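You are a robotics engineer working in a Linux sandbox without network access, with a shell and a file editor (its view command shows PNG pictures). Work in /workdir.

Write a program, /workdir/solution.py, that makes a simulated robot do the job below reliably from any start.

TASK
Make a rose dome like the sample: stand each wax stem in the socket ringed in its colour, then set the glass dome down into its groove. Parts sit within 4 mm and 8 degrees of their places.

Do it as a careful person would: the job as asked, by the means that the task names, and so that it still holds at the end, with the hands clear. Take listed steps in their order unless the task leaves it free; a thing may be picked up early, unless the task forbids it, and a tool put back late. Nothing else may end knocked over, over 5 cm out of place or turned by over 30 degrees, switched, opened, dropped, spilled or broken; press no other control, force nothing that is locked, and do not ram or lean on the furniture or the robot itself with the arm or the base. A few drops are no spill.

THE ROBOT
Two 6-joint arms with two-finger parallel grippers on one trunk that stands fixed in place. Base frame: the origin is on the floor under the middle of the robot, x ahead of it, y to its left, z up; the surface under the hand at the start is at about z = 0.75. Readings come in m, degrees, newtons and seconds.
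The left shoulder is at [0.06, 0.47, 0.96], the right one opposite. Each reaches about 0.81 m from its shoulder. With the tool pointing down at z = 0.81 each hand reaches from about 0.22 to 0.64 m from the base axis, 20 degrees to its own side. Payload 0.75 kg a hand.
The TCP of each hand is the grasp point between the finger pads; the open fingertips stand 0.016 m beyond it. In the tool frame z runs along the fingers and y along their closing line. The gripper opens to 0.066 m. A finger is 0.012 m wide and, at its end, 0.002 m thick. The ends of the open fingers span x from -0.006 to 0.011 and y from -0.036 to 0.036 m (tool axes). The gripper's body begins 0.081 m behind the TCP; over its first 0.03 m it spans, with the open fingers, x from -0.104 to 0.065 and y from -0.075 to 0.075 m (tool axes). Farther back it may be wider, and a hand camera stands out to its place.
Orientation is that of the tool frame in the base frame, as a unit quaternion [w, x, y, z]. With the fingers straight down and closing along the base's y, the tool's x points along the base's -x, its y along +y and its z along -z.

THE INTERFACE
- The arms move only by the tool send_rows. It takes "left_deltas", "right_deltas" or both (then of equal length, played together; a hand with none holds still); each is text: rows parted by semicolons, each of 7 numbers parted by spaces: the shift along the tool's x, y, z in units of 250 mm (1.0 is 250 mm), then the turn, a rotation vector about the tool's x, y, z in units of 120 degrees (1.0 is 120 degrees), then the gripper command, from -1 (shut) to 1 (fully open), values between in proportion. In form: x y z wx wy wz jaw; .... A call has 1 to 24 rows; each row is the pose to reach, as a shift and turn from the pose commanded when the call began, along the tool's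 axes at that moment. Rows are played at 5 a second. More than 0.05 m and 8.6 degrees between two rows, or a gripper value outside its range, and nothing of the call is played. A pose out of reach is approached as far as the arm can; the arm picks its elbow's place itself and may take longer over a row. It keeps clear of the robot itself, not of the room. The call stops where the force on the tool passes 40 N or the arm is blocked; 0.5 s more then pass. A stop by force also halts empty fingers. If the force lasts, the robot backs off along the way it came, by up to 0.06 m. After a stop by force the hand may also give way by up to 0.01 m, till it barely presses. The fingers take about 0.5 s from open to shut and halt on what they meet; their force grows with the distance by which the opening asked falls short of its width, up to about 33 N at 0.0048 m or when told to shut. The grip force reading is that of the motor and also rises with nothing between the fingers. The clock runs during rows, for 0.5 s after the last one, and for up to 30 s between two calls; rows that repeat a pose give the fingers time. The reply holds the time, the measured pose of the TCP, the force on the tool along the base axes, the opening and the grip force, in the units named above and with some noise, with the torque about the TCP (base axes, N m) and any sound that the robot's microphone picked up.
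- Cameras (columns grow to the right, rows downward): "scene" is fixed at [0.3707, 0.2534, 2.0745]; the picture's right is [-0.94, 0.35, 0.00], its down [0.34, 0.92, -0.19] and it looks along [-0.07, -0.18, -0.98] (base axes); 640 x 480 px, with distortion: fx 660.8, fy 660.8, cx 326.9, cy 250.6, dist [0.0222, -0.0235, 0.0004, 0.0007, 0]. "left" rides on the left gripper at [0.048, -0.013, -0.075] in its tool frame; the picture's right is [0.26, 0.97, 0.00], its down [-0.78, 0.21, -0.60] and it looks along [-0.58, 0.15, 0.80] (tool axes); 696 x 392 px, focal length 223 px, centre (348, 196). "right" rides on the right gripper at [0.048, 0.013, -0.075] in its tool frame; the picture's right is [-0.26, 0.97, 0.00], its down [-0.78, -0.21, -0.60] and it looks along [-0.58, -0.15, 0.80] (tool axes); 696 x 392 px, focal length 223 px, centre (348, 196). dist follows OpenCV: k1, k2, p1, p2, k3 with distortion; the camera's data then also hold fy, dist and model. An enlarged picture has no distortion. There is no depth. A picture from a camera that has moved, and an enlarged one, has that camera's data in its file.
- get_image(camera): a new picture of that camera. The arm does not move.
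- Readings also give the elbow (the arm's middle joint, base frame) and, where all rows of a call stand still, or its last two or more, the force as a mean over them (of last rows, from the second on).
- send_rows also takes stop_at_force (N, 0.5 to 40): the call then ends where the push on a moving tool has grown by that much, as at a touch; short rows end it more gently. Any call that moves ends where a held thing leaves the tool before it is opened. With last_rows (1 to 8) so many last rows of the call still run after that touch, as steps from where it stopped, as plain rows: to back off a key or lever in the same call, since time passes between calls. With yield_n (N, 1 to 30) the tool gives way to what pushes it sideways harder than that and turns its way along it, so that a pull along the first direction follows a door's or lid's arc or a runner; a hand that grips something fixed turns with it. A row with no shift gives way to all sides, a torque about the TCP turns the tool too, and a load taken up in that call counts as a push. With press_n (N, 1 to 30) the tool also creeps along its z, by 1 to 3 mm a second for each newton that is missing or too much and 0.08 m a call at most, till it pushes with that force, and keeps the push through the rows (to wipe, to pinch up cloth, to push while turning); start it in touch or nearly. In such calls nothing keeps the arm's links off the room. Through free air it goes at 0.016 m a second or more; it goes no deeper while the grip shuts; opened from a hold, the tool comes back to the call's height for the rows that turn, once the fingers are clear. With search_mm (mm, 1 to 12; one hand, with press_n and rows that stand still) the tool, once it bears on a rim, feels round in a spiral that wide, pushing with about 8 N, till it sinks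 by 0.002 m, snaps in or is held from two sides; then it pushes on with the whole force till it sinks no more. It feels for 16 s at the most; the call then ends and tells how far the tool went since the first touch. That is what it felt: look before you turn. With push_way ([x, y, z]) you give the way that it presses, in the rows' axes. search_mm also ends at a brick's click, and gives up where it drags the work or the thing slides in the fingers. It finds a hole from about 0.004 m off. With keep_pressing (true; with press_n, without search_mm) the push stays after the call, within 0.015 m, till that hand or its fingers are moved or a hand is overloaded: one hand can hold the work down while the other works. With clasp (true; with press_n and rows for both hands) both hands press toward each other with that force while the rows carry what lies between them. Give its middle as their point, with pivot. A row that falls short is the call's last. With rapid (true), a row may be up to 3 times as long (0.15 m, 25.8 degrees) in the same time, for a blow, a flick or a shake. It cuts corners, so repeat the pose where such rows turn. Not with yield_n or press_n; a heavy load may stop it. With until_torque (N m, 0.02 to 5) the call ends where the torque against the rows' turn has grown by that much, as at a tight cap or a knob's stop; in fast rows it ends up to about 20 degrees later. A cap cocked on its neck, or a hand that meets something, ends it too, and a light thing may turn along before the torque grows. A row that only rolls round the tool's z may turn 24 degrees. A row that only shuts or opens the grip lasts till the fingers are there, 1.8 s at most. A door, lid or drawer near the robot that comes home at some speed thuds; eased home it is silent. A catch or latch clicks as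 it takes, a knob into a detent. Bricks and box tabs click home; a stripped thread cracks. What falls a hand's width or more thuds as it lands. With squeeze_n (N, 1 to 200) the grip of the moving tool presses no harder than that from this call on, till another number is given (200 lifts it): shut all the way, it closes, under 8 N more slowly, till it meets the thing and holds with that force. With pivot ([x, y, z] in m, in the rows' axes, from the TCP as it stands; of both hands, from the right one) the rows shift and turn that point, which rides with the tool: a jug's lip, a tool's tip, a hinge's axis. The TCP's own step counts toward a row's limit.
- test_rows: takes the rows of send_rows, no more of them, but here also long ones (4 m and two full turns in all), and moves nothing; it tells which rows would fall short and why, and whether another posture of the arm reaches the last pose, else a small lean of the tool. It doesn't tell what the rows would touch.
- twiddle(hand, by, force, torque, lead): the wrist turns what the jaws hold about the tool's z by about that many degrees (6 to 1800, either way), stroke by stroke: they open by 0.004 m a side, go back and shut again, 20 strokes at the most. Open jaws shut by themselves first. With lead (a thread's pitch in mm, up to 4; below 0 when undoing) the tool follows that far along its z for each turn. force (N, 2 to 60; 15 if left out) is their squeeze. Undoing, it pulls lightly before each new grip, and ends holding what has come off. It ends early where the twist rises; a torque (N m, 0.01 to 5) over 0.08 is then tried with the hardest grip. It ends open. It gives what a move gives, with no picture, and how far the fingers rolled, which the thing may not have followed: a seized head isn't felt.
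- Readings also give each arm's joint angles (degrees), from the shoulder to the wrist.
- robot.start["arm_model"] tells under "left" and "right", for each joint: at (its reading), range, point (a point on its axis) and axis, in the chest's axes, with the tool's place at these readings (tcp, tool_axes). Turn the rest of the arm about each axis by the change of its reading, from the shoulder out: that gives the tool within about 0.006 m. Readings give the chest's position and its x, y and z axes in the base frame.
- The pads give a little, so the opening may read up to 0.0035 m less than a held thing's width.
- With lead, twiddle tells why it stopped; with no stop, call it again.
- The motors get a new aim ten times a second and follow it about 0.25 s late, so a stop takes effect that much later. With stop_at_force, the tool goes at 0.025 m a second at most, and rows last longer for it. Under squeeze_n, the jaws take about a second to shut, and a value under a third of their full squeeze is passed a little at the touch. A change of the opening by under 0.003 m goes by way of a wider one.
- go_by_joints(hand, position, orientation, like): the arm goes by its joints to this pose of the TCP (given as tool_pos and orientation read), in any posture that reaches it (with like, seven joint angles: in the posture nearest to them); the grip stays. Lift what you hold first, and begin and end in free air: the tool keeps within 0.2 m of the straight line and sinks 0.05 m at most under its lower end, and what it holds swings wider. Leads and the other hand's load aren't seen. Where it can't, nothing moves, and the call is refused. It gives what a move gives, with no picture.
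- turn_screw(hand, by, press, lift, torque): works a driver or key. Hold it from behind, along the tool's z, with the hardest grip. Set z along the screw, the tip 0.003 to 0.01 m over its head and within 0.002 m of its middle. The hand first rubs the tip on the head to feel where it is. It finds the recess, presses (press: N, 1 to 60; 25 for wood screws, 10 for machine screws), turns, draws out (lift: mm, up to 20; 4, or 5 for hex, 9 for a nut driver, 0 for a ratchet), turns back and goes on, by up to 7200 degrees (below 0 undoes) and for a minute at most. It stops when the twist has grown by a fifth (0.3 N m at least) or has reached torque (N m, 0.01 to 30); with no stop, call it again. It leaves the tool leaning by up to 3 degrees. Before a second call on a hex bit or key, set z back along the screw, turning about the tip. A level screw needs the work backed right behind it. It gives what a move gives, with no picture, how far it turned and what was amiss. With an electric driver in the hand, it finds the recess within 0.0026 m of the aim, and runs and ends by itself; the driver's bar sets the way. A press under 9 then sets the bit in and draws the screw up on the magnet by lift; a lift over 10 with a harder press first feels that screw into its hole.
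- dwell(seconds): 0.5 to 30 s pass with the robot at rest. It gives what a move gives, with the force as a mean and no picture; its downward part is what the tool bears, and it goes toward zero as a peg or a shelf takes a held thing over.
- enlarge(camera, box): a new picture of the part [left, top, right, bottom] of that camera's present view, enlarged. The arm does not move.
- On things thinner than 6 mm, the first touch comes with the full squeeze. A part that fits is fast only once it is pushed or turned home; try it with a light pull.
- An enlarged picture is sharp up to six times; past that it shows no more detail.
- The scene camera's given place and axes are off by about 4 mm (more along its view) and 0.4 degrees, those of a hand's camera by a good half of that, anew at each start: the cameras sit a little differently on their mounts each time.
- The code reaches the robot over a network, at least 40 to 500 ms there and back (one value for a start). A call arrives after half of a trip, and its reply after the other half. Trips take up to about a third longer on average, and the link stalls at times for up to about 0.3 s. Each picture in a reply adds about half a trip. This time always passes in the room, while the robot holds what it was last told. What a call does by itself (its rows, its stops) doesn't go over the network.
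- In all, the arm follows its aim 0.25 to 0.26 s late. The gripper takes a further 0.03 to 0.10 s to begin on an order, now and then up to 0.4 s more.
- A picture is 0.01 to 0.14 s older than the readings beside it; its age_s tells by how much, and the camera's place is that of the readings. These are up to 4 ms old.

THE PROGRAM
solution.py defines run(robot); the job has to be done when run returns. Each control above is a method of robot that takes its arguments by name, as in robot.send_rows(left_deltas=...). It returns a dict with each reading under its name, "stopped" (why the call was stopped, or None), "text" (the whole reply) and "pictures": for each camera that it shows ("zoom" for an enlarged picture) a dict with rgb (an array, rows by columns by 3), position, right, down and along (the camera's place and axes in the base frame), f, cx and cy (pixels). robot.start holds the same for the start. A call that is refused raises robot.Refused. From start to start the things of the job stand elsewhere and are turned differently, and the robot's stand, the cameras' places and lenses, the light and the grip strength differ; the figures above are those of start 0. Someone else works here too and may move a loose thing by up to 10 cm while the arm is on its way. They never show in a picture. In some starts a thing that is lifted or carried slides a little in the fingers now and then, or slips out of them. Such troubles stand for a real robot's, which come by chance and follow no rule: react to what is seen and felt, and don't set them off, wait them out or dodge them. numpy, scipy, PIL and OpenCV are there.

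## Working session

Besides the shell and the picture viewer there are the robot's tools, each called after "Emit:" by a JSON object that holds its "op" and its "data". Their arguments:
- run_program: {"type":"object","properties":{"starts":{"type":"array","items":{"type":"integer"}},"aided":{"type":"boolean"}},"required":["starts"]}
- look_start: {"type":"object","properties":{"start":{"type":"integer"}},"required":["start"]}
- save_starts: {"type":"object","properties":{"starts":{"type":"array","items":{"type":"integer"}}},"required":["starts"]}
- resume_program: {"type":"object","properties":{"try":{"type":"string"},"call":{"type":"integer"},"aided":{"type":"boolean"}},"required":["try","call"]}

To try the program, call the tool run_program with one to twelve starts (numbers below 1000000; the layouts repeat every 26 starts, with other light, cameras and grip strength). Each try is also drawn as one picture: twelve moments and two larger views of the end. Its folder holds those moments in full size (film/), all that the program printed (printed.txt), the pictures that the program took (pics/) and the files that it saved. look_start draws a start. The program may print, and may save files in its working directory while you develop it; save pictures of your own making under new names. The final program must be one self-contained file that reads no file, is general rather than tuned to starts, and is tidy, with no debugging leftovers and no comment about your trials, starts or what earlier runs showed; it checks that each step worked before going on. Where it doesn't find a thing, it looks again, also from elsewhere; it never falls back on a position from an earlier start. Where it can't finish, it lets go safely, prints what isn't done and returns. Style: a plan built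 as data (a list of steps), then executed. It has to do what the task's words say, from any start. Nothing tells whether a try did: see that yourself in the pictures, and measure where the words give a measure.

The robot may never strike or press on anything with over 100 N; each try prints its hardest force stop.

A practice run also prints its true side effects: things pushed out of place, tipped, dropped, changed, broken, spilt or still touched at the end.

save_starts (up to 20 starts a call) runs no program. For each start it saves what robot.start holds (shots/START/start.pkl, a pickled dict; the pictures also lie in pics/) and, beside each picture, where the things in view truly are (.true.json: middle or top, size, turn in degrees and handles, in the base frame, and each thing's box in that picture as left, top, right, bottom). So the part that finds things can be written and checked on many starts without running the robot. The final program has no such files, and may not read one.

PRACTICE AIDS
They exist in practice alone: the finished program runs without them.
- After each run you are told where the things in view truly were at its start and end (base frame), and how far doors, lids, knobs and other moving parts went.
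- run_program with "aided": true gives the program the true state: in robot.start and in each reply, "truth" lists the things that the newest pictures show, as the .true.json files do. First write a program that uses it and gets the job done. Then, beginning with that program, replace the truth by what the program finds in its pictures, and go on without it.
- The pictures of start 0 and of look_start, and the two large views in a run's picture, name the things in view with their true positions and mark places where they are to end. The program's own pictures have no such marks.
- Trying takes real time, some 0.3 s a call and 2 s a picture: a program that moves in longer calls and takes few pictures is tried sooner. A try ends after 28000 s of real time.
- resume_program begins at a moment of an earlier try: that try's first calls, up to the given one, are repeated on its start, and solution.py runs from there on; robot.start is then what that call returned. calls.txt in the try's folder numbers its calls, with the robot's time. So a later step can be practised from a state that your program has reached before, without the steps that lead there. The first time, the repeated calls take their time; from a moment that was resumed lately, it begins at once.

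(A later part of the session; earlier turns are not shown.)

```bash
cd /workdir; cat src/30_view.py src/40_parts.py
```

```text
# ---------------------------------------------------------------- pictures

class View:
    """A picture with its camera's pose. `field(name)` tells, from 0 to 1, how much each
    pixel looks like that material."""

    def __init__(self, rgb, camera, f, cx, cy):
        self.rgb, self.camera, self.f, self.centre = rgb, camera, f, np.array([cx, cy]) - 0.5
        self.seen = np.ones(rgb.shape[:2], np.float32)
        self.fields = {}

    @property
    def origin(self):
        return self.camera[:3, 3]

    def project(self, points, camera=None):
        camera = self.camera if camera is None else camera
        local = (points - camera[:3, 3]) @ camera[:3, :3]
        return self.centre + self.f * local[..., :2] / np.maximum(local[..., 2:], 1e-3)

    def rays(self, pixels):
        flat = (np.asarray(pixels, float) - self.centre) / self.f
        return unit(flat @ self.camera[:3, :2].T + self.camera[:3, 2])

    def on_level(self, pixels, height):
        rays = self.rays(pixels)
        return self.origin + rays * ((height - self.origin[2]) / rays[..., 2])[..., None]

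    def scale(self, point):
        """Pixels per metre at a point."""
        return self.f / max((point - self.origin) @ self.camera[:3, 2], 0.02)

    def around(self, pixel, half):
        """The square part of this view around a pixel."""
        left, top = np.maximum(np.round(pixel).astype(int) - half, 0)
        return View(self.rgb[top:top + 2 * half, left:left + 2 * half], self.camera, self.f,
                    *(self.centre + 0.5 - [left, top]))

    def field(self, name, blur=0.0):
        key = name, round(blur, 1)
        if key not in self.fields:
            self.fields[key] = (cv2.GaussianBlur(self.field(name), (0, 0), key[1]) if key[1]
                                else self.material(name).astype(np.float32))
        return self.fields[key]

    def material(self, name):
        image = cv2.GaussianBlur(self.rgb, (0, 0), 0.7)
        light = image.max(axis=2)
        red, green, blue = np.moveaxis(np.log(image + 8), 2, 0)
        rg, gb = red - green, green - blue
        return {
            "green": lambda: ramp(rg, -0.02, -0.17) * ramp(gb, 0.05, 0.2) * ramp(light, 8, 18),
            "red": lambda: ramp(rg, 0.55, 0.85) * ramp(gb, 0.9, 0.6),
            "yellow": lambda: (ramp(gb, 0.55, 0.8) * ramp(rg, 0.6, 0.45) * ramp(rg, -0.05, 0.05)
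                               * ramp(light, 50, 90)),
            "pink": lambda: (ramp(rg, 0.15, 0.3) * ramp(gb, 0.1, 0.0) * ramp(rg, 1.0, 0.8)
                             * ramp(light, 70, 120)),
            "gold": lambda: ramp(gb, 0.5, 0.9) * ramp(rg, 0.0, 0.1),
            "brass": lambda: ramp(gb, 0.05, 0.5),
            "wood": lambda: ramp(gb, 0.15, 0.3) * ramp(rg, 0.05, 0.12) * ramp(light, 90, 120),
            "brown": lambda: ramp(rg + gb, 0.05, 0.22) * ramp(rg, 0, 0.07) * ramp(light, 160, 120),
            "shade": lambda: -red,
            "glass": lambda: -blue,
        }[name]()

    def hide(self, pieces, margin=2):
        """Marks what lies behind these convex solids as not seen."""
        for corners in pieces:
            if np.min((corners - self.origin) @ self.camera[:3, 2]) > 0.005:
                hull = cv2.convexHull(np.round(self.project(corners)).astype(np.int32))
                cv2.fillConvexPoly(self.seen, hull, 0)
                cv2.polylines(self.seen, [hull], True, 0, 2 * margin + 1)

    def hiding(self, parts, margin=4):
        """A copy of the view in which these parts are hidden."""
        view = copy(self)
        view.seen = self.seen.copy()
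        view.hide([solid for part in parts for solid in part.solids], margin)
        return view

    def find_edges(self, name, pixels, outward, reach, walls):
        """Along each outward normal, where the material ends, and how clearly. A wall of glass
        shows as two faint steps, `walls` pixels apart, of which the outer may go either way."""
        steps = np.arange(-reach - 3, reach + 3.01, 0.5)
        track = pixels[:, None] + outward[:, None] * steps[:, None]
        kernel = -np.arange(-6, 7) * np.exp(-np.arange(-6, 7) ** 2 / 18)
        kernel = (kernel / kernel[:6].sum()).astype(np.float32)
        drop = cv2.filter2D(sample(self.field(name), track), -1, kernel[None])
        if walls.any():
            inner = sample(self.field(name), track - (walls[:, None] * outward)[:, None])
            inner = cv2.filter2D(inner, -1, kernel[None])
            faint = cv2.dilate(np.maximum(abs(drop), abs(inner)), np.ones((1, 15), np.uint8)) < 0.5
            drop = faint * (0.12 * np.tanh(np.maximum(drop, -0.5 * drop) / 0.15) + 0.15 * np.tanh(inner / 0.15))
        drop *= cv2.erode(sample(self.seen, track), np.ones((1, 11), np.uint8))
        drop, steps = drop[:, 5:-5], steps[5:-5]
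        best = np.argmax((drop * (1 - 0.3 * (steps / reach) ** 2))[:, 1:-1], axis=1) + 1
        before, peak, after = (drop[np.arange(len(best)), best + k] for k in (-1, 0, 1))
        fine = np.clip(0.5 * (before - after) / np.minimum(before - 2 * peak + after, -1e-6), -1, 1)
        return pixels + outward * (steps[best] + 0.5 * fine)[:, None], peak


def sample(image, pixels):
    """Bilinear values of an image; zero outside it."""
    flat = pixels.reshape(-1, 2).astype(np.float32)
    grid = np.resize(flat, (len(flat) // 1024 + 1, 1024, 2))
    return cv2.remap(image, grid, None, cv2.INTER_LINEAR).ravel()[:len(flat)].reshape(pixels.shape[:-1])


def outline(view, corners, spacing):
    """Points along the outline of a convex solid in a view, and their outward normals there."""
    pixels = view.project(corners)
    order = cv2.convexHull(pixels.astype(np.float32), returnPoints=False).ravel()
    ends = np.roll(order, -1)
    sides = pixels[ends] - pixels[order]
    run = np.concatenate([[0], np.cumsum(norm(sides, axis=1))])
    at = np.linspace(0, run[-1], int(np.clip(run[-1] / spacing, 16, 400)), endpoint=False)
    side = np.searchsorted(run, at, side="right") - 1
    share = ((at - run[side]) / (run[side + 1] - run[side]))[:, None]
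    points = corners[order[side]] * (1 - share) + corners[ends[side]] * share
    normals = unit(sides[side][:, ::-1] * [1, -1])
    return points, normals * np.sign(np.sum((view.project(points) - pixels.mean(0)) * normals))


def best_shift(view, marks, reach):
    """The shift in the picture, within `reach` pixels, that best lays weighted marks on their
    materials; marks are (material, pixels, weight)."""
    reach = int(reach)
    total = np.zeros((2 * reach + 1, 2 * reach + 1), np.float32)
    for name, pixels, weight in marks:
        padded = np.pad(view.field(name, 1.5), 2 * reach + 1)
        for u, v in np.round(pixels).astype(int) + reach + 1:
            window = padded[max(v, 0):max(v + 2 * reach + 1, 0), max(u, 0):max(u + 2 * reach + 1, 0)]
            if window.shape == total.shape:
                total += weight / len(pixels) * window
    row, column = np.unravel_index(np.argmax(total), total.shape)
    return np.array([column, row]) - reach, total[row, column]


def solve(residuals, count, rounds=6):
    """Robust least squares over unknowns that each have a unit Gaussian prior. Gives the
    unknowns and the residuals."""
    x = np.zeros(count)
    for index in range(rounds):
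        gap = residuals(x)
        if index % 2 == 0:
            slopes = np.stack([(residuals(x + 1e-4 * e) - gap) / 1e-4 for e in np.eye(count)], axis=1)
        width = max(1.5, 2 * np.median(abs(gap))) if len(gap) else 1
        weighted = slopes.T / (1 + (gap / width) ** 2)
        stiffness = weighted @ slopes + np.eye(count)
        x = x - np.linalg.solve(stiffness, weighted @ gap + x)
    return x, residuals(x)


class Eyes:
    """Takes pictures, balances their colours and gives them their calibrated poses."""

    def __init__(self, robot, arms):
        self.robot, self.arms = robot, arms
        picture = robot.start["pictures"]["scene"]
        axes = np.stack([picture["right"], picture["down"], picture["along"]], axis=1)
        self.scene_pose = pose(rot(rotvec(axes)), picture["position"])
        self.scene_lens = picture["f"], picture["cx"], picture["cy"], picture["rgb"].shape[1::-1]
        self.whites = {name: [] for name in ("scene", *arms)}

    def pose_and_lens(self, name):
        if name == "scene":
            return self.scene_pose, self.scene_lens
        return self.arms[name].tip @ self.arms[name].eye, HAND_LENS

    def balance(self, name, view):
        """Scales a view's colours so that the table top is a light grey."""
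        rows, columns = np.nonzero(view.seen[::4, ::4])
        ahead = view.on_level(4 * np.stack([columns, rows], axis=1), TABLE)[:, 0] > 0.33
        pixels = view.rgb[4 * rows[ahead], 4 * columns[ahead]]
        light = pixels.max(axis=1)
        pale = pixels[(pixels.min(axis=1) > 0.72 * light) & (light > 110)]
        gain = 1.0
        if len(pale) > 1000:
            gain = 200 / np.median(pale[:, 1])
            pale = pale[pale.max(axis=1) < 250]
        if len(pale) > 1000:
            self.whites[name].append(np.median(pale / pale[:, 1:2], axis=0))
        view.rgb *= gain / np.median(self.whites[name] or [np.ones(3)], axis=0)

    def crop(self, name, box):
        """An enlarged view of a box in a camera's picture."""
        picture = self.robot.enlarge(camera=name, box=[int(round(x)) for x in box])["pictures"]["zoom"]
        view = View(picture["rgb"].astype(np.float32), self.pose_and_lens(name)[0],
                    picture["f"], picture["cx"], picture["cy"])
        for arm in self.arms.values():
            view.hide([apply(arm.tip, piece) for piece in finger_solids(arm.opening)])
        self.balance(name, view)
        return view

    def look(self, name, points, margin):
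        """The closest view that holds these points with a margin around them."""
        self.arms[name].rest()
        camera, (f, cx, cy, size) = self.pose_and_lens(name)
        local = apply(inverse(camera), np.atleast_2d(points))
        depth = np.maximum(local[:, 2:], 0.02)
        pixels, pad = [cx, cy] + f * local[:, :2] / depth, f * margin / depth
        low, high = np.clip([(pixels - pad).min(0), (pixels + pad).max(0)], 0, size)
        half = np.clip(np.max((high - low) / size), 1 / 6, 1) * np.array(size) / 2
        middle = np.clip((low + high) / 2, half, size - half)
        return self.crop(name, [*(middle - half), *(middle + half)])

    def tiles(self, name):
        """The whole picture of a camera as four enlarged views."""
        for arm in self.arms.values():
            arm.rest()
        size = np.array(self.pose_and_lens(name)[1][3])
        return [self.crop(name, [*(size * corner), *(size * np.add(corner, 0.525))])
                for corner in itertools.product((0, 0.475), repeat=2)]


MAP_CORNER, MAP_SIZE, MAP_LEVEL = np.array([0.85, 0.65]), (1200, 720), TABLE + 0.008


def top_view(tiles):
    """Views taken from one place, joined into a view straight down with a millimetre to the pixel."""
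    origin = tiles[0].origin
    camera = pose([[0, -1, 0], [-1, 0, 0], [0, 0, -1]], origin)
    centre = 1000 * (MAP_CORNER - origin[:2])[::-1]
    view = View(np.zeros(MAP_SIZE[::-1] + (3,), np.float32), camera,
                1000 * (origin[2] - MAP_LEVEL), *centre)
    view.seen[:] = 0
    ground = view.on_level(np.stack(np.meshgrid(*map(np.arange, MAP_SIZE)), axis=-1), MAP_LEVEL)
    layers = []
    for tile in tiles:
        source = tile.project(ground).astype(np.float32)
        layers.append((cv2.remap(tile.seen, source, None, cv2.INTER_LINEAR) > 0.999,
                       cv2.remap(tile.rgb, source, None, cv2.INTER_LINEAR)))
    for covered, rgb in sorted(layers, key=lambda layer: -layer[0].sum()):
        shared, new = covered & (view.seen > 0), covered & (view.seen == 0)
        gain = np.median((view.rgb[shared] + 1) / (rgb[shared] + 1)) if shared.sum() > 200 else 1
        view.rgb[new], view.seen[new] = gain * rgb[new], 1
    return view



# ---------------------------------------------------------------- parts

def lathe(profile, count=32):
    """The corners of a solid of revolution, from (radius, height) pairs in millimetres."""
    return np.vstack([circle(radius / 1000, height / 1000, count) for radius, height in profile])


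@dataclass
class Piece:
    """A convex solid of one material. Between the heights in `span` its outline is true to
    `rough`, and shows as a step of at least `clarity` in the material's field."""
    material: str
    corners: np.ndarray
    rough: float = 0.0002
    span: tuple = (-1.0, 1.0)
    clarity: float = 0.35
    wall: float = 0.0


def axis_frame(origin, axis):
    """A frame with its z along an axis and its y level."""
    return pose(axes_from(axis, UP + [1e-6, 0, 0]), origin)


# The plinth's frame lies in the middle of its top face, with x toward the red socket.
PLINTH_HEIGHT, PLINTH_RADIUS, GROOVE_DEPTH, SOCKET_DEPTH = 0.028, 0.058, 0.018, 0.018
SOCKETS = {name: (colour, radius * heading(rad(angle))) for name, colour, radius, angle in [
    ("red rose", "red", 0.020, 0), ("yellow rose", "yellow", 0.020, 120),
    ("pink rose", "pink", 0.020, 240), ("left sprig", "green", 0.027, 60),
    ("front sprig", "green", 0.027, 180), ("right sprig", "green", 0.027, 300)]}
RINGS = [Piece(colour, place + circle(0.0072, 0, 32)) for colour, place in SOCKETS.values()]
PLINTH_BODY = Piece("brown", lathe([(57.1, -25.65), (58, -10.85), (56.2, -8.95), (39, 0)], 72),
                    0.0003, span=(-1, -0.008))

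# The dome's frame lies in the middle of its rim.
DOME_RADIUS, KNOB_HEIGHT = 0.047, 0.157
GLASS = Piece("glass", lathe([(47, 0), *(47 * heading(rad(np.arange(0, 90, 12)))[:, :2] + [0, 93.7])], 64),
              0.0005, clarity=0.04, wall=0.0026)
KNOB = Piece("brass", lathe([(6, 149), (11.8, 151.3), (11.8, 163), (8.5, 165.8), (1, 167)]), 0.0005, span=(0.151, 1))

BLOCK_SIZE = np.array([0.17, 0.11, 0.025])
BLOCK = Piece("wood", BLOCK_SIZE * list(itertools.product((-0.5, 0.5), (-0.5, 0.5), (0, 1))), 0.001)

STALK_RADIUS = 0.002
STEM_LENGTH = {"green": 0.062, "yellow": 0.070, "pink": 0.092, "red": 0.114}
ROSE_HEAD = np.array([(4, -24.5), (7.5, -23), (10.5, -19), (13, -13), (15, -6), (9, 0)])
SPRIG_LEAVES = np.array([(3, 27), (7, 34), (10, 42), (10, 48), (4.5, 55), (1, 62)])
SPRIG_BUD = [(2.4, 44), (4.3, 50), (4.3, 55.5), (0.9, 62)]


def head_profile(colour):
    return SPRIG_LEAVES if colour == "green" else ROSE_HEAD + [0, 1000 * STEM_LENGTH[colour]]


def head_middle(colour):
    return STEM_LENGTH[colour] - (0.019 if colour == "green" else 0.011)


def bare_length(colour):
    return 0.026 if colour == "green" else STEM_LENGTH[colour] - 0.031


def lying_slope(colour):
    """How steeply a stem rises from foot to head when it lies on a level surface."""
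    radius, height = head_profile(colour).T / 1000
    return np.arctan(np.max((radius - STALK_RADIUS) / height))


@dataclass(eq=False)
class Part:
    """Something to be handled. Its frame lies at its foot, with z toward its top."""
    frame: np.ndarray

    @property
    def foot(self):
        return self.frame[:3, 3]

    @property
    def axis(self):
        return self.frame[:3, 2]

    @property
    def is_lying(self):
        return self.axis[2] < 0.9

    @property
    def ends(self):
        return self.foot + np.outer([0, self.length], self.axis)

    @property
    def middle(self):
        return self.ends.mean(axis=0)


class Dome(Part):
    name, length, mass, pieces = "dome", 0.167, 0.35, [GLASS, KNOB]

    @property
    def knob(self):
        return self.foot + KNOB_HEIGHT * self.axis

    @property
    def solids(self):
        return [apply(self.frame, piece.corners) for piece in self.pieces]

    @property
    def balls(self):
        heights, radii = [*np.linspace(0.018, 0.094, 5), KNOB_HEIGHT], [0.051] * 5 + [0.016]
        return balls(self.foot + np.outer(heights, self.axis), radii)

    @property
    def hanging(self):
        """The dome as it would hang from where its knob is."""
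        return Dome(pose(position=self.knob - KNOB_HEIGHT * UP))

    def measure(self, views, shift, turn):
        """The fit of this part in some views, within about `shift` and `turn` of where it is."""
        moves = (grid(*[np.linspace(-2, 2, 25)] * 3) * shift) @ self.frame[:3, :3].T
        gold = sum(sample(view.field("gold", round(0.006 * view.scale(self.knob))), view.project(self.knob + moves))
                   for view in views)
        guesses = [self.frame @ turned_about(KNOB_HEIGHT * UP, rot_y(share * np.max(turn))) for share in (0, -1, 1)]
        fits = [fit_outline(views, self.pieces, shifted(guess, move), np.minimum(shift, 0.003),
                            np.minimum(turn, 0.04) * LEVEL, (0.008, 0.005, 0.003, 0.0015), pivot=KNOB_HEIGHT)
                for move in (0, moves[np.argmax(gold - 4 * norm(moves, axis=1))]) for guess in guesses]
        return max(fits, key=lambda fit: fit.strength)


@dataclass(eq=False)
class Stem(Part):
    colour: str
    mass = 0.0

    @property
    def name(self):
        return self.colour + " stem"

    @property
    def is_rose(self):
        return self.colour != "green"

    @property
    def length(self):
        return STEM_LENGTH[self.colour]

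    @property
    def head(self):
        return self.foot + head_middle(self.colour) * self.axis

    @property
    def pieces(self):
        """The stalk and the head."""
        bare = bare_length(self.colour)
        stalk = Piece("green", lathe([(1.2, 0), (1.85, 1.5), (1.85, 1000 * bare + 10)], 16),
                      span=(-1, bare - 0.001))
        if not self.is_rose:
            return [stalk, Piece("green", lathe(SPRIG_BUD), 0.0003, span=(0.051, 1))]
        return [stalk, Piece(self.colour, lathe(head_profile(self.colour)), 0.0012, span=(bare + 0.01, 1))]

    @property
    def solids(self):
        return [apply(self.frame, corners)
                for corners in (self.pieces[0].corners, lathe(head_profile(self.colour) * [1.15, 1]))]

    @property
    def balls(self):
        radius, height = np.vstack([(2, 0), (2, 1000 * bare_length(self.colour)),
                                    head_profile(self.colour)]).T / 1000
        along = np.arange(0.002, self.length - 0.005, 0.003)
        size = np.minimum(0.93 * np.interp(along, height, radius), self.length + 0.005 - along)
        return balls(self.foot + np.outer(along, self.axis), size)

    def measure(self, views, shift, turn):
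        """The fit of this part in some views, within about `shift` and `turn` of where it is."""
        return fit_outline(views, self.pieces, search_stem(views, self, shift, turn), np.minimum(shift, 0.002),
                           np.minimum(turn, 0.04) * LEVEL, (0.002, 0.001), pivot=self.length / 2)


def stem_scores(view, colour, heads, axes, blur):
    """How well a stem, at each of these head places and directions, explains a view: up to 1
    for the head, and 1 for every 30 mm of stalk that shows as a thin green line."""
    def cover(material, marks):
        pixels = view.project(feet[:, None] + marks @ plane)
        return sample(view.field(material, blur), pixels), sample(view.seen, pixels)

    feet, sideways = heads - head_middle(colour) * axes, np.cross(axes, unit(heads - view.origin))
    plane = np.stack([axes, unit(sideways)], axis=1)
    flank = [0, STALK_RADIUS + 0.002 + blur]
    blur = np.round(blur * view.scale(heads.mean(axis=0)))

    stalk = np.outer(np.arange(0.001, bare_length(colour), 0.002), [1, 0])
    line, seen = cover("green", stalk)
    line = line - (cover("green", stalk + flank)[0] + cover("green", stalk - flank)[0]) / 2
    score = np.sum((line - 0.12) * seen, axis=1) * norm(sideways, axis=1) * 0.002 / 0.03

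    head = head_profile(colour)[1:5, ::-1] / 1000
    inner = np.vstack([head * [1, share] for share in (-0.55, 0, 0.55)])
    outer = np.vstack([(head + [0, 0.005]) * [1, side] for side in (-1, 1)]
                      + [[STEM_LENGTH[colour] + 0.005, 0]] * 2)
    for marks, weight in (inner, 1.0), (outer, -0.6):
        share, seen = cover(colour, marks)
        score += weight * np.mean(share * seen + 0.25 * (1 - seen), axis=1)
    return score


def search_stem(views, stem, shift, turn):
    """The stem's best frame near a guess, by a random search that narrows round by round."""
    random = np.random.default_rng(0)
    head, own_axes = stem.head, stem.frame[:3, :3]
    heads, axes = head[None], stem.axis[None]
    for share, blur in (1, 0.003), (0.45, 0.002), (0.2, 0.002), (0.1, 0.001), (0.04, 0.001):
        parents = random.integers(len(heads), size=1500)
        noise = share * random.normal(size=(2, 1500, 3)) * random.random((2, 1500, 1)) * 1.5
        heads = np.vstack([heads, heads[parents] + (shift * noise[0]) @ own_axes.T])
        axes = np.vstack([axes, unit(axes[parents] + np.cross((turn * noise[1]) @ own_axes.T, axes[parents]))])
        scores = sum(stem_scores(view, stem.colour, heads, axes, blur) for view in views)
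        strays = np.hstack([(heads - head) @ own_axes / shift, np.cross(stem.axis, axes) @ own_axes / turn])
        best = np.argsort(0.02 * np.sum(strays**2, axis=1) - scores)[:25]
        heads, axes = heads[best], axes[best]
    return pose(axes_from(axes[0], stem.frame[:3, 0]), heads[0] - head_middle(stem.colour) * axes[0])


@dataclass
class Fit:
    """A fitted frame. `support` is, for each view and piece, the share of the visible outline
    that was found; `strength` grows with how clear and close the edges are."""
    frame: np.ndarray
    support: np.ndarray
    strength: float


def match_outline(view, piece, frame, reach):
    """Rows of (point of the piece, edge found for it, normal / tolerance, clarity), and how
    many points were looked for."""
    scale = view.scale(apply(frame, piece.corners).mean(axis=0))
    points, normals = outline(view, apply(frame, piece.corners), max(3.0, 0.0012 * scale))
    pixels, points = view.project(points), apply(inverse(frame), points)
    wanted = ((points[:, 2] > piece.span[0]) & (points[:, 2] < piece.span[1])
              & (sample(view.seen, pixels) > 0.99))
    edges, clarity = view.find_edges(piece.material, pixels, normals, max(2.5, round(reach * scale)),
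                                     piece.wall * scale * (points[:, 2] > 0.001))
    rows = np.column_stack([points, edges, normals / np.hypot(0.7, piece.rough * scale), clarity / piece.clarity])
    return rows[wanted & (clarity > piece.clarity)], wanted.sum()


def fit_outline(views, pieces, guess, shift, turn, reaches=(0.003, 0.002, 0.0012), slack=0.0003, pivot=0.0):
    """Moves a frame, by about `shift` and `turn` in its own axes, until the pieces' outlines lie
    on the edges in the views. It turns about the height `pivot`; each view may be off by `slack`."""
    def moved(x):
        return guess @ shifted(turned_about(pivot * UP, rot(x[3:6] * turn)), x[:3] * shift)

    def misses(x, k, rows):
        offset = x[6 + 2 * k:8 + 2 * k] * slack * views[k].scale(guess[:3, 3])
        pixels = views[k].project(apply(moved(x), rows[:, :3])) + offset
        return np.sum((pixels - rows[:, 3:5]) * rows[:, 5:7], axis=1)

    x = np.zeros(6 + 2 * len(views))
    for reach in reaches:
        matches = [[match_outline(view, piece, moved(x), reach + piece.rough) for piece in pieces]
                   for view in views]
        tables = [np.vstack([rows for rows, _ in match]) for match in matches]
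        x, _ = solve(lambda x: np.concatenate(
            [misses(x, k, rows) for k, rows in enumerate(tables)]), len(x))
    support = [[np.sum(abs(misses(x, k, rows)) < 2) / max(count, 8) for rows, count in match]
               for k, match in enumerate(matches)]
    strength = sum(rows[:, 7] @ np.exp(-misses(x, k, rows) ** 2 / 2) / max(count, 8)
                   for k, match in enumerate(matches) for rows, count in match)
    return Fit(moved(x), np.array(support), strength)


def standing_stem(plinth, name):
    colour, place = SOCKETS[name]
    return Stem(plinth @ pose(position=place - SOCKET_DEPTH * UP), colour)


def seated_dome(plinth):
    return Dome(shifted(plinth, -GROOVE_DEPTH * UP))


def align_plinth(view, guess, planted, reach):
    """The plinth's frame, moved across the view by up to `reach` so that its body, the free rings
    and the heads of the planted stems lie on their colours, and a score for that."""
    def marks(material, points, weight):
        return material, view.project(apply(guess, points)), weight

    scale = view.scale(guess[:3, 3])
    spots = [marks(colour, place + circle(0.0055, (name in planted) * (head_middle(colour) - SOCKET_DEPTH), 10),
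                   1 / 6) for name, (colour, place) in SOCKETS.items()]
    shift, score = best_shift(view, spots + [marks("brown", circle(0.053, -0.009, 24), 0.5)], reach * scale)
    return shifted(guess, view.camera[:3, :2] @ shift / scale), score


def fit_plinth(view, guess, planted, reach, tilt):
    """The plinth's frame in a view, within about `reach` and `tilt` of a guess, and the share of
    its rings and rim that bear it out."""
    shift, turn = np.minimum(reach / 3, [0.01, 0.01, 0.002 + 0.1 * tilt]), np.array([tilt, tilt, 0.06])
    aligned, options = align_plinth(view, guess, planted, reach)[0], []
    for frame, first, reaches in [(guess, RINGS + [PLINTH_BODY], [0.002]), (guess, [PLINTH_BODY], [0.01, 0.005]),
                                  (aligned, RINGS, [0.005, 0.003]), (aligned, [PLINTH_BODY], [0.01, 0.005])]:
        clear = view.hiding([standing_stem(frame, name) for name in planted])
        frame = fit_outline([clear], first, frame, shift, turn, reaches, 0).frame
        fit = fit_outline([clear], RINGS + [PLINTH_BODY], frame, shift, turn, (reaches[-1], 0.002, 0.0015, 0.001), 0)
        options.append((fit.frame, (fit.support[0, :-1].mean() + fit.support[0, -1]) / 2))
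    return max(options, key=lambda option: option[1])
```

```bash
cd /workdir; cat src/50_survey.py src/60_rig.py
```

```text
# ---------------------------------------------------------------- finding things in a top view

WORK_DEPTH = 0.365


def blobs(view, material, blur, least):
    """The pixels at which a blurred material peaks, strongest first."""
    field = cv2.GaussianBlur(view.field(material) * view.seen, (0, 0), blur)
    peaks = (field >= cv2.dilate(field, np.ones((15, 15), np.uint8))) & (field > least)
    rows, columns = np.nonzero(peaks)
    found = []
    for pixel in np.stack([columns, rows], axis=1)[np.argsort(-field[peaks])][:400]:
        if all(norm(pixel - other) > 2 * blur for other in found):
            found.append(pixel)
    return found


def find_plinth(top, planted):
    """The frame of the plinth whose rings are not under glass, or None."""
    brown = top.field("brown")
    offsets = np.hypot(*np.mgrid[-68:69, -68:69])
    inside, outside = (offsets > 40) & (offsets < 56), (offsets > 61) & (offsets < 68)
    top.fields["disc", 0] = cv2.filter2D(brown, -1, inside / inside.sum() - outside / outside.sum())
    options = [align_plinth(top.around(pixel, 80),
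                            pose(rot_z(turn), top.on_level(pixel, TABLE + PLINTH_HEIGHT)), planted, 0.01)
               for pixel in blobs(top, "disc", 2, 0.35)[:4] for turn in rad(np.arange(0, 360, 6))]
    frame, score = max(options, key=lambda option: option[1], default=(None, 0))
    if score < 0.7:
        return None
    clear = top.hiding([standing_stem(frame, name) for name in planted], 1)
    return fit_outline([clear], RINGS + [PLINTH_BODY], frame, 0.005 * LEVEL, 0.1 * UP, slack=0).frame


def find_table_edge(top, plinth):
    """The x of the table's near edge: the first long step down in brightness before the plinth."""
    column, row = top.project(plinth[:3, 3]).astype(int)
    shade, seen = (image[row:, max(column - 350, 0):column + 350]
                   for image in (top.field("shade"), top.seen))
    share = np.sum((shade[4:] - shade[:-4] > 0.15) * seen[4:], axis=1) / (seen[4:].sum(axis=1) + 1)
    return top.on_level([column, row + 4 + np.argmax(np.append(share, 1) > 0.55)], TABLE)[0]


def find_clutter(top, edge):
    """A line (y values, x values) behind the work strip, beyond which bulky things stand or
    nothing is seen."""
    front, back = top.project(np.outer([edge, edge + WORK_DEPTH], [1, 0, 0]) + TABLE * UP)[:, 1].astype(int)
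    light = cv2.morphologyEx(cv2.blur(top.rgb[..., 2] * top.seen, (5, 5)), cv2.MORPH_CLOSE, np.ones((27, 27)))
    taken = light[back::-1][:150] < 0.86 * np.median(light[back:front][top.seen[back:front] > 0])
    rows = back - np.argmax(np.pad(taken, ((0, 1), (0, 0)), constant_values=True), axis=0)
    x, y, _ = top.on_level(list(enumerate(rows))[::-5], TABLE).T
    return y, np.min(x + 1.5 * abs(y[:, None] - y), axis=1)


def find_domes(top):
    """The domes that stand or lie on the table, and those that stand on a plinth."""
    def dome_at(pixel, knob_height, axis=UP):
        guess = axis_frame(top.on_level(pixel, TABLE + knob_height) - KNOB_HEIGHT * axis, axis)
        upward = abs(guess[2, :3])
        return fit_outline([top], Dome.pieces, guess, 0.004 * (1 - upward), 0.1 * upward * LEVEL,
                           (0.007, 0.004, 0.002), pivot=KNOB_HEIGHT)

    loose, mounted, strays = [], [], []
    for pixel in blobs(top, "gold", 6, 0.4)[:8]:
        raised, plain = (dome_at(pixel, KNOB_HEIGHT + floor) for floor in (PLINTH_HEIGHT - GROOVE_DEPTH, 0))
        base = fit_outline([top], [PLINTH_BODY], shifted(raised.frame, GROOVE_DEPTH * UP),
                           0.004 * LEVEL, 0, (0.007, 0.004, 0.002))
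        if base.support[0, 0] > 0.35:
            mounted += [Dome(raised.frame)] * bool(raised.support.mean() > 0.45)
        elif plain.support.min() > 0.55:
            loose.append(Dome(plain.frame))
        else:
            strays.append(pixel)
    if strays and not loose:
        fit = max((dome_at(pixel, DOME_RADIUS, axis) for pixel in strays for axis in circle(1, 0, 36)),
                  key=lambda fit: fit.strength)
        loose += [Dome(fit.frame)] * bool(fit.support.min() > 0.55)
    return loose, mounted


def find_block(top):
    """The drying block's frame, or None."""
    wood = (top.field("wood") * top.seen > 0.4).astype(np.uint8)
    wood = cv2.morphologyEx(wood, cv2.MORPH_CLOSE, np.ones((9, 9), np.uint8))
    wood = cv2.morphologyEx(wood, cv2.MORPH_OPEN, cv2.getStructuringElement(cv2.MORPH_ELLIPSE, (41, 41)))
    for shape in cv2.findContours(wood, cv2.RETR_EXTERNAL, cv2.CHAIN_APPROX_SIMPLE)[0]:
        rim = top.on_level(shape[:, 0], TABLE + BLOCK_SIZE[2] / 2)
        (x, y), sides, turn = cv2.minAreaRect((1000 * rim[:, :2]).astype(np.float32))
        if np.allclose(np.sort(sides)[::-1] / 1000, BLOCK_SIZE[:2], atol=0.03):
            guess = pose(rot_z(rad(turn + 90 * (sides[1] > sides[0]))), [x / 1000, y / 1000, TABLE])
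            return fit_outline([top], [BLOCK], guess, 0.005 * LEVEL, 0.05 * UP, (0.008, 0.003)).frame
    return None


def find_stems(top, colour, count):
    """Up to `count` lying or leaning stems of a colour, the clearest first."""
    turns, rises = (grid.ravel() for grid in np.meshgrid(rad(np.arange(0, 360, 1.5)),
                                                         [lying_slope(colour), rad(30), rad(45)]))
    axes = heading(turns) * np.cos(rises)[:, None] + UP * np.sin(rises)[:, None]
    heights = TABLE + STALK_RADIUS + head_middle(colour) * axes[:, 2]
    options = []
    for pixel in blobs(top, colour, 5, 0.45 if colour == "green" else 0.25)[:8]:
        for nudge in itertools.product((-3, 0, 3), repeat=2):
            heads = top.on_level(pixel + nudge, heights)
            scores = stem_scores(top, colour, heads, axes, 0.001) * np.where(rises > rad(20), 0.8, 1)
            best = np.argmax(scores)
            options.append((scores[best], pixel, heads[best], axes[best]))
    found = []
    for score, pixel, head, axis in sorted(options, key=lambda option: -option[0]):
        taken = [top.project(np.linspace(*stem.ends, 20)) for stem in found]
        if score > 0.35 and all(norm(line - pixel, axis=1).min() > 9 for line in taken):
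            found.append(Stem(axis_frame(head - head_middle(colour) * axis, axis), colour))
    return found[:count]


# ---------------------------------------------------------------- the bench

CORD_HEIGHT, ODDMENT_HEIGHT, CLUTTER_HEIGHT = 0.012, 0.05, 0.115
DECK_FRONT, DECK_TOP = 0.185, 0.84


def beyond(*excess):
    """Signed distance to a box or cylinder, from how far points are past each of its bounds."""
    excess = np.stack(excess)
    return norm(np.maximum(excess, 0), axis=0) + np.minimum(excess.max(axis=0), 0)


def distance_to_balls(points, spheres):
    """Distance to a cluster of spheres; only a lower bound for points far from it."""
    distance = np.full(points.shape[:-1], np.inf)
    for group in np.array_split(spheres, len(spheres) // 40 + 1):
        middle = group[:, :3].mean(axis=0)
        gaps = norm(points - middle, axis=-1) - np.max(norm(group[:, :3] - middle, axis=1) + group[:, 3])
        near = gaps < 0.1
        gaps[near] = np.min(cdist(points[near], group[:, :3]) - group[:, 3], axis=1)
        distance = np.minimum(distance, gaps)
    return distance


def gap_between(spheres, others):
    """The clearance between each set of spheres and some other spheres."""
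    return np.min(distance_to_balls(spheres[..., :3], others) - spheres[..., 3], axis=-1)


class Bench:
    """Where everything on the table stands. Behind the work strip, low things are taken to lie everywhere."""

    def __init__(self):
        self.plinth = self.edge = self.clutter = self.dome = self.block = None
        self.samples = []
        self.loose = []
        self.planted = set()

    def socket(self, name):
        return apply(self.plinth, SOCKETS[name][1][None])[0]

    def standing(self, without=()):
        return [standing_stem(self.plinth, name) for name in self.planted if name not in without]

    def masked(self, view, part, without=()):
        """A view of a part with the planted stems hidden, and the plinth too if the part is of glass."""
        view = view.hiding(self.standing(without), 2)
        view.hide([apply(self.plinth, PLINTH_BODY.corners)] if isinstance(part, Dome) else [])
        return view

    def is_on_plinth(self, dome):
        return not dome.is_lying and norm((dome.frame - self.plinth)[:2, 3]) < PLINTH_RADIUS

    def free_socket(self, colour, *preferred):
        return next(name for name in (*preferred, *SOCKETS) if SOCKETS[name][0] == colour and name not in self.planted)

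    def remove(self, part):
        self.loose = [stem for stem in self.loose if stem is not part]
        self.dome = None if part is self.dome else self.dome

    def missing(self, colour):
        """How many stems of a colour are neither planted nor known to lie somewhere."""
        return (sum(ring == colour for ring, _ in SOCKETS.values())
                - sum(stem.colour == colour for stem in self.loose + self.standing()))

    def above_table(self, points):
        return beyond(points[..., 2] - TABLE, self.edge - 0.004 - points[..., 0])

    def distance(self, points, without=()):
        """From points to the nearest thing on the table, leaving out the parts and names given."""
        def cylinder(middle, radius, top):
            offset = points - middle
            return beyond(np.hypot(offset[..., 0], offset[..., 1]) - radius, offset[..., 2] - top)

        ahead, height = self.edge + WORK_DEPTH - points[..., 0], points[..., 2] - TABLE
        gaps = [beyond(ahead - 0.01, height - CORD_HEIGHT), beyond(ahead + 0.03, height - ODDMENT_HEIGHT),
                beyond(np.interp(points[..., 1], *self.clutter) - points[..., 0], height - CLUTTER_HEIGHT),
                beyond(points[..., 0] - DECK_FRONT, points[..., 2] - DECK_TOP)]
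        if "plinth" not in without:
            gaps += [cylinder(self.plinth[:3, 3], PLINTH_RADIUS, -0.009), cylinder(self.plinth[:3, 3], 0.04, 0)]
        gaps += [cylinder(sample.foot, 0.08, 0.025) for sample in self.samples]
        if self.block is not None:
            local = abs(apply(inverse(self.block), points))
            gaps.append(beyond(*np.moveaxis(local - BLOCK_SIZE * [0.5, 0.5, 1], -1, 0)))
        gaps += [distance_to_balls(points, part.balls)
                 for part in [self.dome, *self.samples, *self.loose, *self.standing(without)]
                 if part and part not in without]
        return np.min(gaps, axis=0)

    def room(self, spheres, without=(), table=True):
        """The clearance of each set of spheres."""
        gaps = self.distance(spheres[..., :3], without)
        if table:
            gaps = np.minimum(gaps, self.above_table(spheres[..., :3]))
        return np.min(gaps - spheres[..., 3], axis=-1)

    def read_fixtures(self, top):
        """Takes the domes, the plinth, the table's edge and the block from a top view."""
        loose, mounted = find_domes(top)
        ours = [dome for dome in mounted if self.plinth is not None and self.is_on_plinth(dome)]
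        self.samples = [dome for dome in mounted if dome not in ours] or self.samples
        plinth = find_plinth(top.hiding(self.samples), self.planted)
        self.dome = self.dome or next(iter(loose + ours * (plinth is None)), None)
        if plinth is not None:
            stayed = self.plinth is not None and norm((plinth - self.plinth)[:3, 3]) < 0.006
            self.plinth = pose((self.plinth if stayed else plinth)[:3, :3], plinth[:3, 3])
        if self.edge is None and self.plinth is not None:
            self.edge = find_table_edge(top, self.plinth)
            self.clutter = find_clutter(top, self.edge)
        if self.edge is not None:
            depth = top.on_level(grid([0], range(len(top.seen))), TABLE)[:, 0] - self.edge
            top.seen[(depth < -0.05) | (depth > WORK_DEPTH + 0.03)] = 0
        block = find_block(top)
        self.block = self.block if block is None else block

    def read_stems(self, top):
        """Adds the stems that a top view shows and that are still missing."""
        top = top.hiding(self.samples)
        top.hide(self.dome.solids[1:] if self.dome else [], 4)
        top.hide([apply(self.plinth, ring.corners) for ring in RINGS], 1)
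        for colour in "red", "yellow", "pink", "green":
            if self.missing(colour):
                self.loose += find_stems(top.hiding(self.loose + self.standing(), 2), colour,
                                         self.missing(colour))


# ---------------------------------------------------------------- moving and looking

PARKED = rad([-35, -25, 100, 0, 105, 0])


def awkwardness(q):
    """A cost for postures near a joint's end, a straight wrist or a straight elbow."""
    ends = np.minimum(q - JOINT_LOW, JOINT_HIGH - q)
    cost = (np.sum(ramp(ends, rad(12), 0) ** 2, axis=-1) + 3 * ramp(abs(q[..., 4]), rad(28), rad(8)) ** 2
            + 2 * ramp(q[..., 2], rad(45), rad(15)) ** 2)
    return np.nan_to_num(cost, nan=np.inf)


class Rig:
    """The two arms, the cameras and what is known of the bench."""

    def __init__(self, robot):
        self.arms = [Arm(robot, "left"), Arm(robot, "right")]
        self.eyes = Eyes(robot, {arm.name: arm for arm in self.arms})
        self.bench = Bench()
        self.random = np.random.default_rng(0)
        self.setbacks = 0

    def scatter(self, count):
        """Random costs that make a repeated step choose differently."""
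        return 0.25 * self.setbacks * self.random.random(count)

    def imagined(self, planted=(), without=()):
        """The rig as it would be with more sockets filled or some loose parts gone."""
        rig = copy(self)
        rig.bench = copy(self.bench)
        rig.bench.planted = {*self.bench.planted, *planted}
        for part in without:
            rig.bench.remove(part)
        return rig

    def other(self, arm):
        return self.arms[arm is self.arms[0]]

    def apart(self, arm, spheres):
        """The clearance between each set of spheres and the other arm."""
        other = self.other(arm)
        return gap_between(spheres, np.vstack(other.body(np.array([other.tip, *other.claimed]))))

    def room(self, arm, tips):
        """An arm's clearance at each tip pose. Room beside the glass, which tips easily, counts for less."""
        spheres, dome = arm.body(tips), self.bench.dome
        room = np.minimum(self.bench.room(spheres), self.apart(arm, spheres) - 0.015)
        if dome:
            offset, radius = spheres[..., :3] - dome.foot, spheres[..., 3]
            berth = beyond(0.3 * (norm(offset[..., :2], axis=-1) - DOME_RADIUS - radius),
                           offset[..., 2] - dome.length - radius)
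            room = np.minimum(room, 0.021 + np.maximum(berth.min(axis=1), 0))
        return room

    def detours(self, start, goal):
        """Ever wider ways from one posture to another, as lists of stops."""
        def raised(q, angle):
            return q - rad([0, angle, 0, 0, 0, 0])

        yield []
        for first, second in (6, 6), (0, 12), (12, 0), (12, 12), (0, 26), (26, 0), (26, 26), (42, 42):
            yield [raised(q, angle) for q, angle in ((start, first), (goal, second)) if angle]
        for _ in range(15):
            middle = raised((start + goal) / 2, 30) + rad(20) * self.random.normal(size=6)
            yield [raised(start, 15), np.clip(middle, JOINT_LOW + 0.5, JOINT_HIGH - 0.3), raised(goal, 15)]

    def find_way(self, arm, goal, margin):
        """The stops of a way to a posture that keeps a margin from everything but near its ends, or None."""
        best, least = None, 0.7 * margin
        for detour in self.detours(arm.q, goal):
            stops = [arm.q, *detour, goal]
            tips = np.array([arm.tip_at(q) for a, b in zip(stops, stops[1:])
                             for q in np.linspace(a, b, int(np.max(abs(b - a) * [3, 3, 3, 1, 1, 1]) / rad(5)) + 2)])
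            room = self.room(arm, tips)
            due = np.min([room[end] + 0.25 * norm((tips - tips[end])[:, :3, 3], axis=1) for end in (0, -1)], axis=0)
            lack = np.max(np.minimum(due, margin) - room)
            if lack < least and room.min() > min(0.003, room[0] - 0.002):
                best, least = stops, lack
            if least < 0.004:
                break
        return best

    def travel(self, arm, goals, margin=0.05):
        """Brings an arm to the first of some postures to which there is a way."""
        way = next(filter(None, (self.find_way(arm, goal, wanted) for wanted in (margin, margin / 2)
                                 for goal in np.atleast_2d(goals))), None)
        if way is None:
            raise Setback(f"there is no free way for the {arm.name} arm")
        for stop in way[1:]:
            arm.swing_to(stop)

    def park(self, arm):
        if np.max(abs(arm.q - PARKED)) > rad(5):
            self.travel(arm, PARKED)
        if not arm.held and arm.jaw < FULL_OPENING - 0.001:
            arm.set_jaw(FULL_OPENING)

    def viewpoints(self, arm, target, distances, count=5000):
        """Random postures in which the hand's camera looks past the fingers at a target: joint
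        angles, tip poses and the directions from the target to the camera."""
        sides = direction(self.random.uniform(0, 2 * np.pi, count),
                          np.arcsin(self.random.uniform(0.2, 1, count)))
        gaze = swing(unit([0.028, 0, 0] - arm.eye[:3, 3]), UP)
        axes = axes_from(-sides, self.random.normal(size=(count, 3))) @ gaze
        tips = pose(axes, target + sides * self.random.uniform(*distances, (count, 1)) - axes @ arm.eye[:3, 3])
        q = arm.postures(tips)
        rows, ways = np.nonzero((awkwardness(q) < 1.2) & (q[..., 2] > rad(40)))
        return q[rows, ways], tips[rows], sides[rows]

    def watch(self, arm, points, cost, distances=(0.17, 0.3), without=()):
        """Takes a hand's camera to a free view of some points, from the side that costs least."""
        target = points.mean(axis=0)
        q, tips, sides = self.viewpoints(arm, target, distances)
        cameras, local = (tips @ arm.eye)[:, :3, 3], apply(inverse(tips @ arm.eye), points)
        outside = np.max(abs(local[..., :2]) - local[..., 2:] * HAND_LENS[1:3] / HAND_LENS[0], axis=(1, 2))
        costs = (cost(sides) + 0.3 * awkwardness(q) + 0.08 * norm(q - arm.q, axis=1) + self.scatter(len(q))
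                 + 2 * norm(cameras - target, axis=1) + 3 * ramp(outside, -0.02, 0.02))
        checked = np.full(len(q), np.inf)
        for rows in np.array_split(np.argsort(costs), len(q) // 150 + 1):
            if not len(rows) or np.sum(checked < costs[rows[0]]) >= 8:
                break
            sight = balls(np.linspace(points[:, None], cameras[rows], 50, axis=2)[:, :, 1:-8], 0)
            in_tip = balls(apply(inverse(tips[rows]), sight[..., :3]), 0)
            free = np.min([self.bench.room(sight, without, table=False), self.apart(arm, sight),
                           gap_between(in_tip, hand_balls(arm.opening))], axis=0)
            hidden, room = ramp(free, 0.004, -0.002), self.room(arm, tips[rows])
            checked[rows] = np.where(room > 0.02, costs[rows] + hidden.max(axis=0) + 3 * hidden.mean(axis=0)
                                     + 2 * ramp(room, 0.05, 0), np.inf)
        best = np.argsort(checked)[[0, 1, 3, 7, 15, 30]]
        self.travel(arm, q[best[np.isfinite(checked[best])]])

    def sight_plinth(self, arm, reach, tilt=0.0):
        """The plinth's frame as it shows to a hand's camera."""
        bench = self.bench
        view = self.eyes.look(arm.name, apply(bench.plinth, PLINTH_BODY.corners), 0.005 + reach)
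        view = view.hiding([hand.carried for hand in self.arms if isinstance(hand.held, Stem)])
        frame, support = fit_plinth(view, bench.plinth, bench.planted, reach, tilt)
        if support < (0.55 if tilt else 0.33):
            raise Setback("the plinth is not where it was seen")
        return frame

    def view_by_plinth(self, arm, points, margin):
        """A hand camera's view of some points, its place set right by the plinth that it also sees."""
        frame = self.sight_plinth(arm, 0.012)
        error = (frame - self.bench.plinth)[:3, 3]
        if norm(error) > 0.01:
            raise Setback("the plinth has been moved")
        self.bench.plinth = shifted(frame, -error)
        view = self.eyes.look(arm.name, points, margin + norm(error))
        view.camera = shifted(view.camera, -error)
        return view


def clear_the_view(rig):
    """Raises both arms and swings them out to the sides."""
    for arm in rig.arms:
        arm.swing_to(np.concatenate([arm.q[:1], PARKED[1:5], arm.q[5:]]))
    for arm in rig.arms:
        arm.swing_to(PARKED)


def top_views(rig):
    """Views of the whole bench: the scene camera's, then those of the hands from high over it."""
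    yield top_view(rig.eyes.tiles("scene"))
    for arm in rig.arms:
        for bearing in 15, 55:
            rig.travel(arm, PARKED + rad([bearing + 35, 15, -15, 0, 10, 0]))
            tiles = rig.eyes.tiles(arm.name)
            rig.park(arm)
            yield top_view(tiles)


def survey(rig):
    """Finds the plinth, the dome and the stems that are not yet planted."""
    bench = rig.bench
    for arm in rig.arms:
        rig.park(arm)
    bench.dome, bench.loose = None, []
    for top in top_views(rig):
        bench.read_fixtures(top)
        if bench.plinth is not None:
            bench.read_stems(top)
            if bench.dome and not any(map(bench.missing, STEM_LENGTH)):
                return
    if bench.plinth is None:
        raise Setback("the plinth is not to be seen")


def calibrate(rig, arm, count=10):
    """Shows a hand's camera the plinth from many postures and fits the arm's errors to that."""
    plinth = rig.bench.plinth
    arm.errors = np.zeros(len(ERROR_SIZE))
    q, tips, sides = rig.viewpoints(arm, plinth[:3, 3], (0.17, 0.33), 1200)
    q, tips = q[sides[:, 2] > 0.6], tips[sides[:, 2] > 0.6]
    room = np.concatenate([rig.room(arm, part) for part in np.array_split(tips, 6)])
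    sightings, visited = [], []
    while len(sightings) < count and len(visited) < len(sightings) + 5:
        margin = 0.075 if len(sightings) < 2 else 0.055 if len(sightings) < 4 else 0.045
        novelty = np.min([norm((q - other) / q.std(axis=0), axis=1) for other in visited] or [0], axis=0)
        visited.append(q[np.argmax(novelty - 0.4 * norm(q - arm.q, axis=1) - 1000 * np.maximum(margin - room, 0))])
        with suppress(Setback):
            rig.travel(arm, visited[-1], margin)
            frame = rig.sight_plinth(arm, 0.05 if len(sightings) < 3 else 0.02, tilt=0.08)
            sightings.append((arm.q, inverse(arm.tip @ arm.eye) @ frame))
            misses = arm.calibrate(sightings, plinth)
    if len(sightings) < count or np.sort(misses)[-3] > 0.0016:
        raise Setback(f"the {arm.name} camera's views of the plinth do not agree")
    survey(rig)
    if norm((rig.bench.plinth - plinth)[:3, 3]) > 0.002:
        raise Setback("the plinth has been moved")
```

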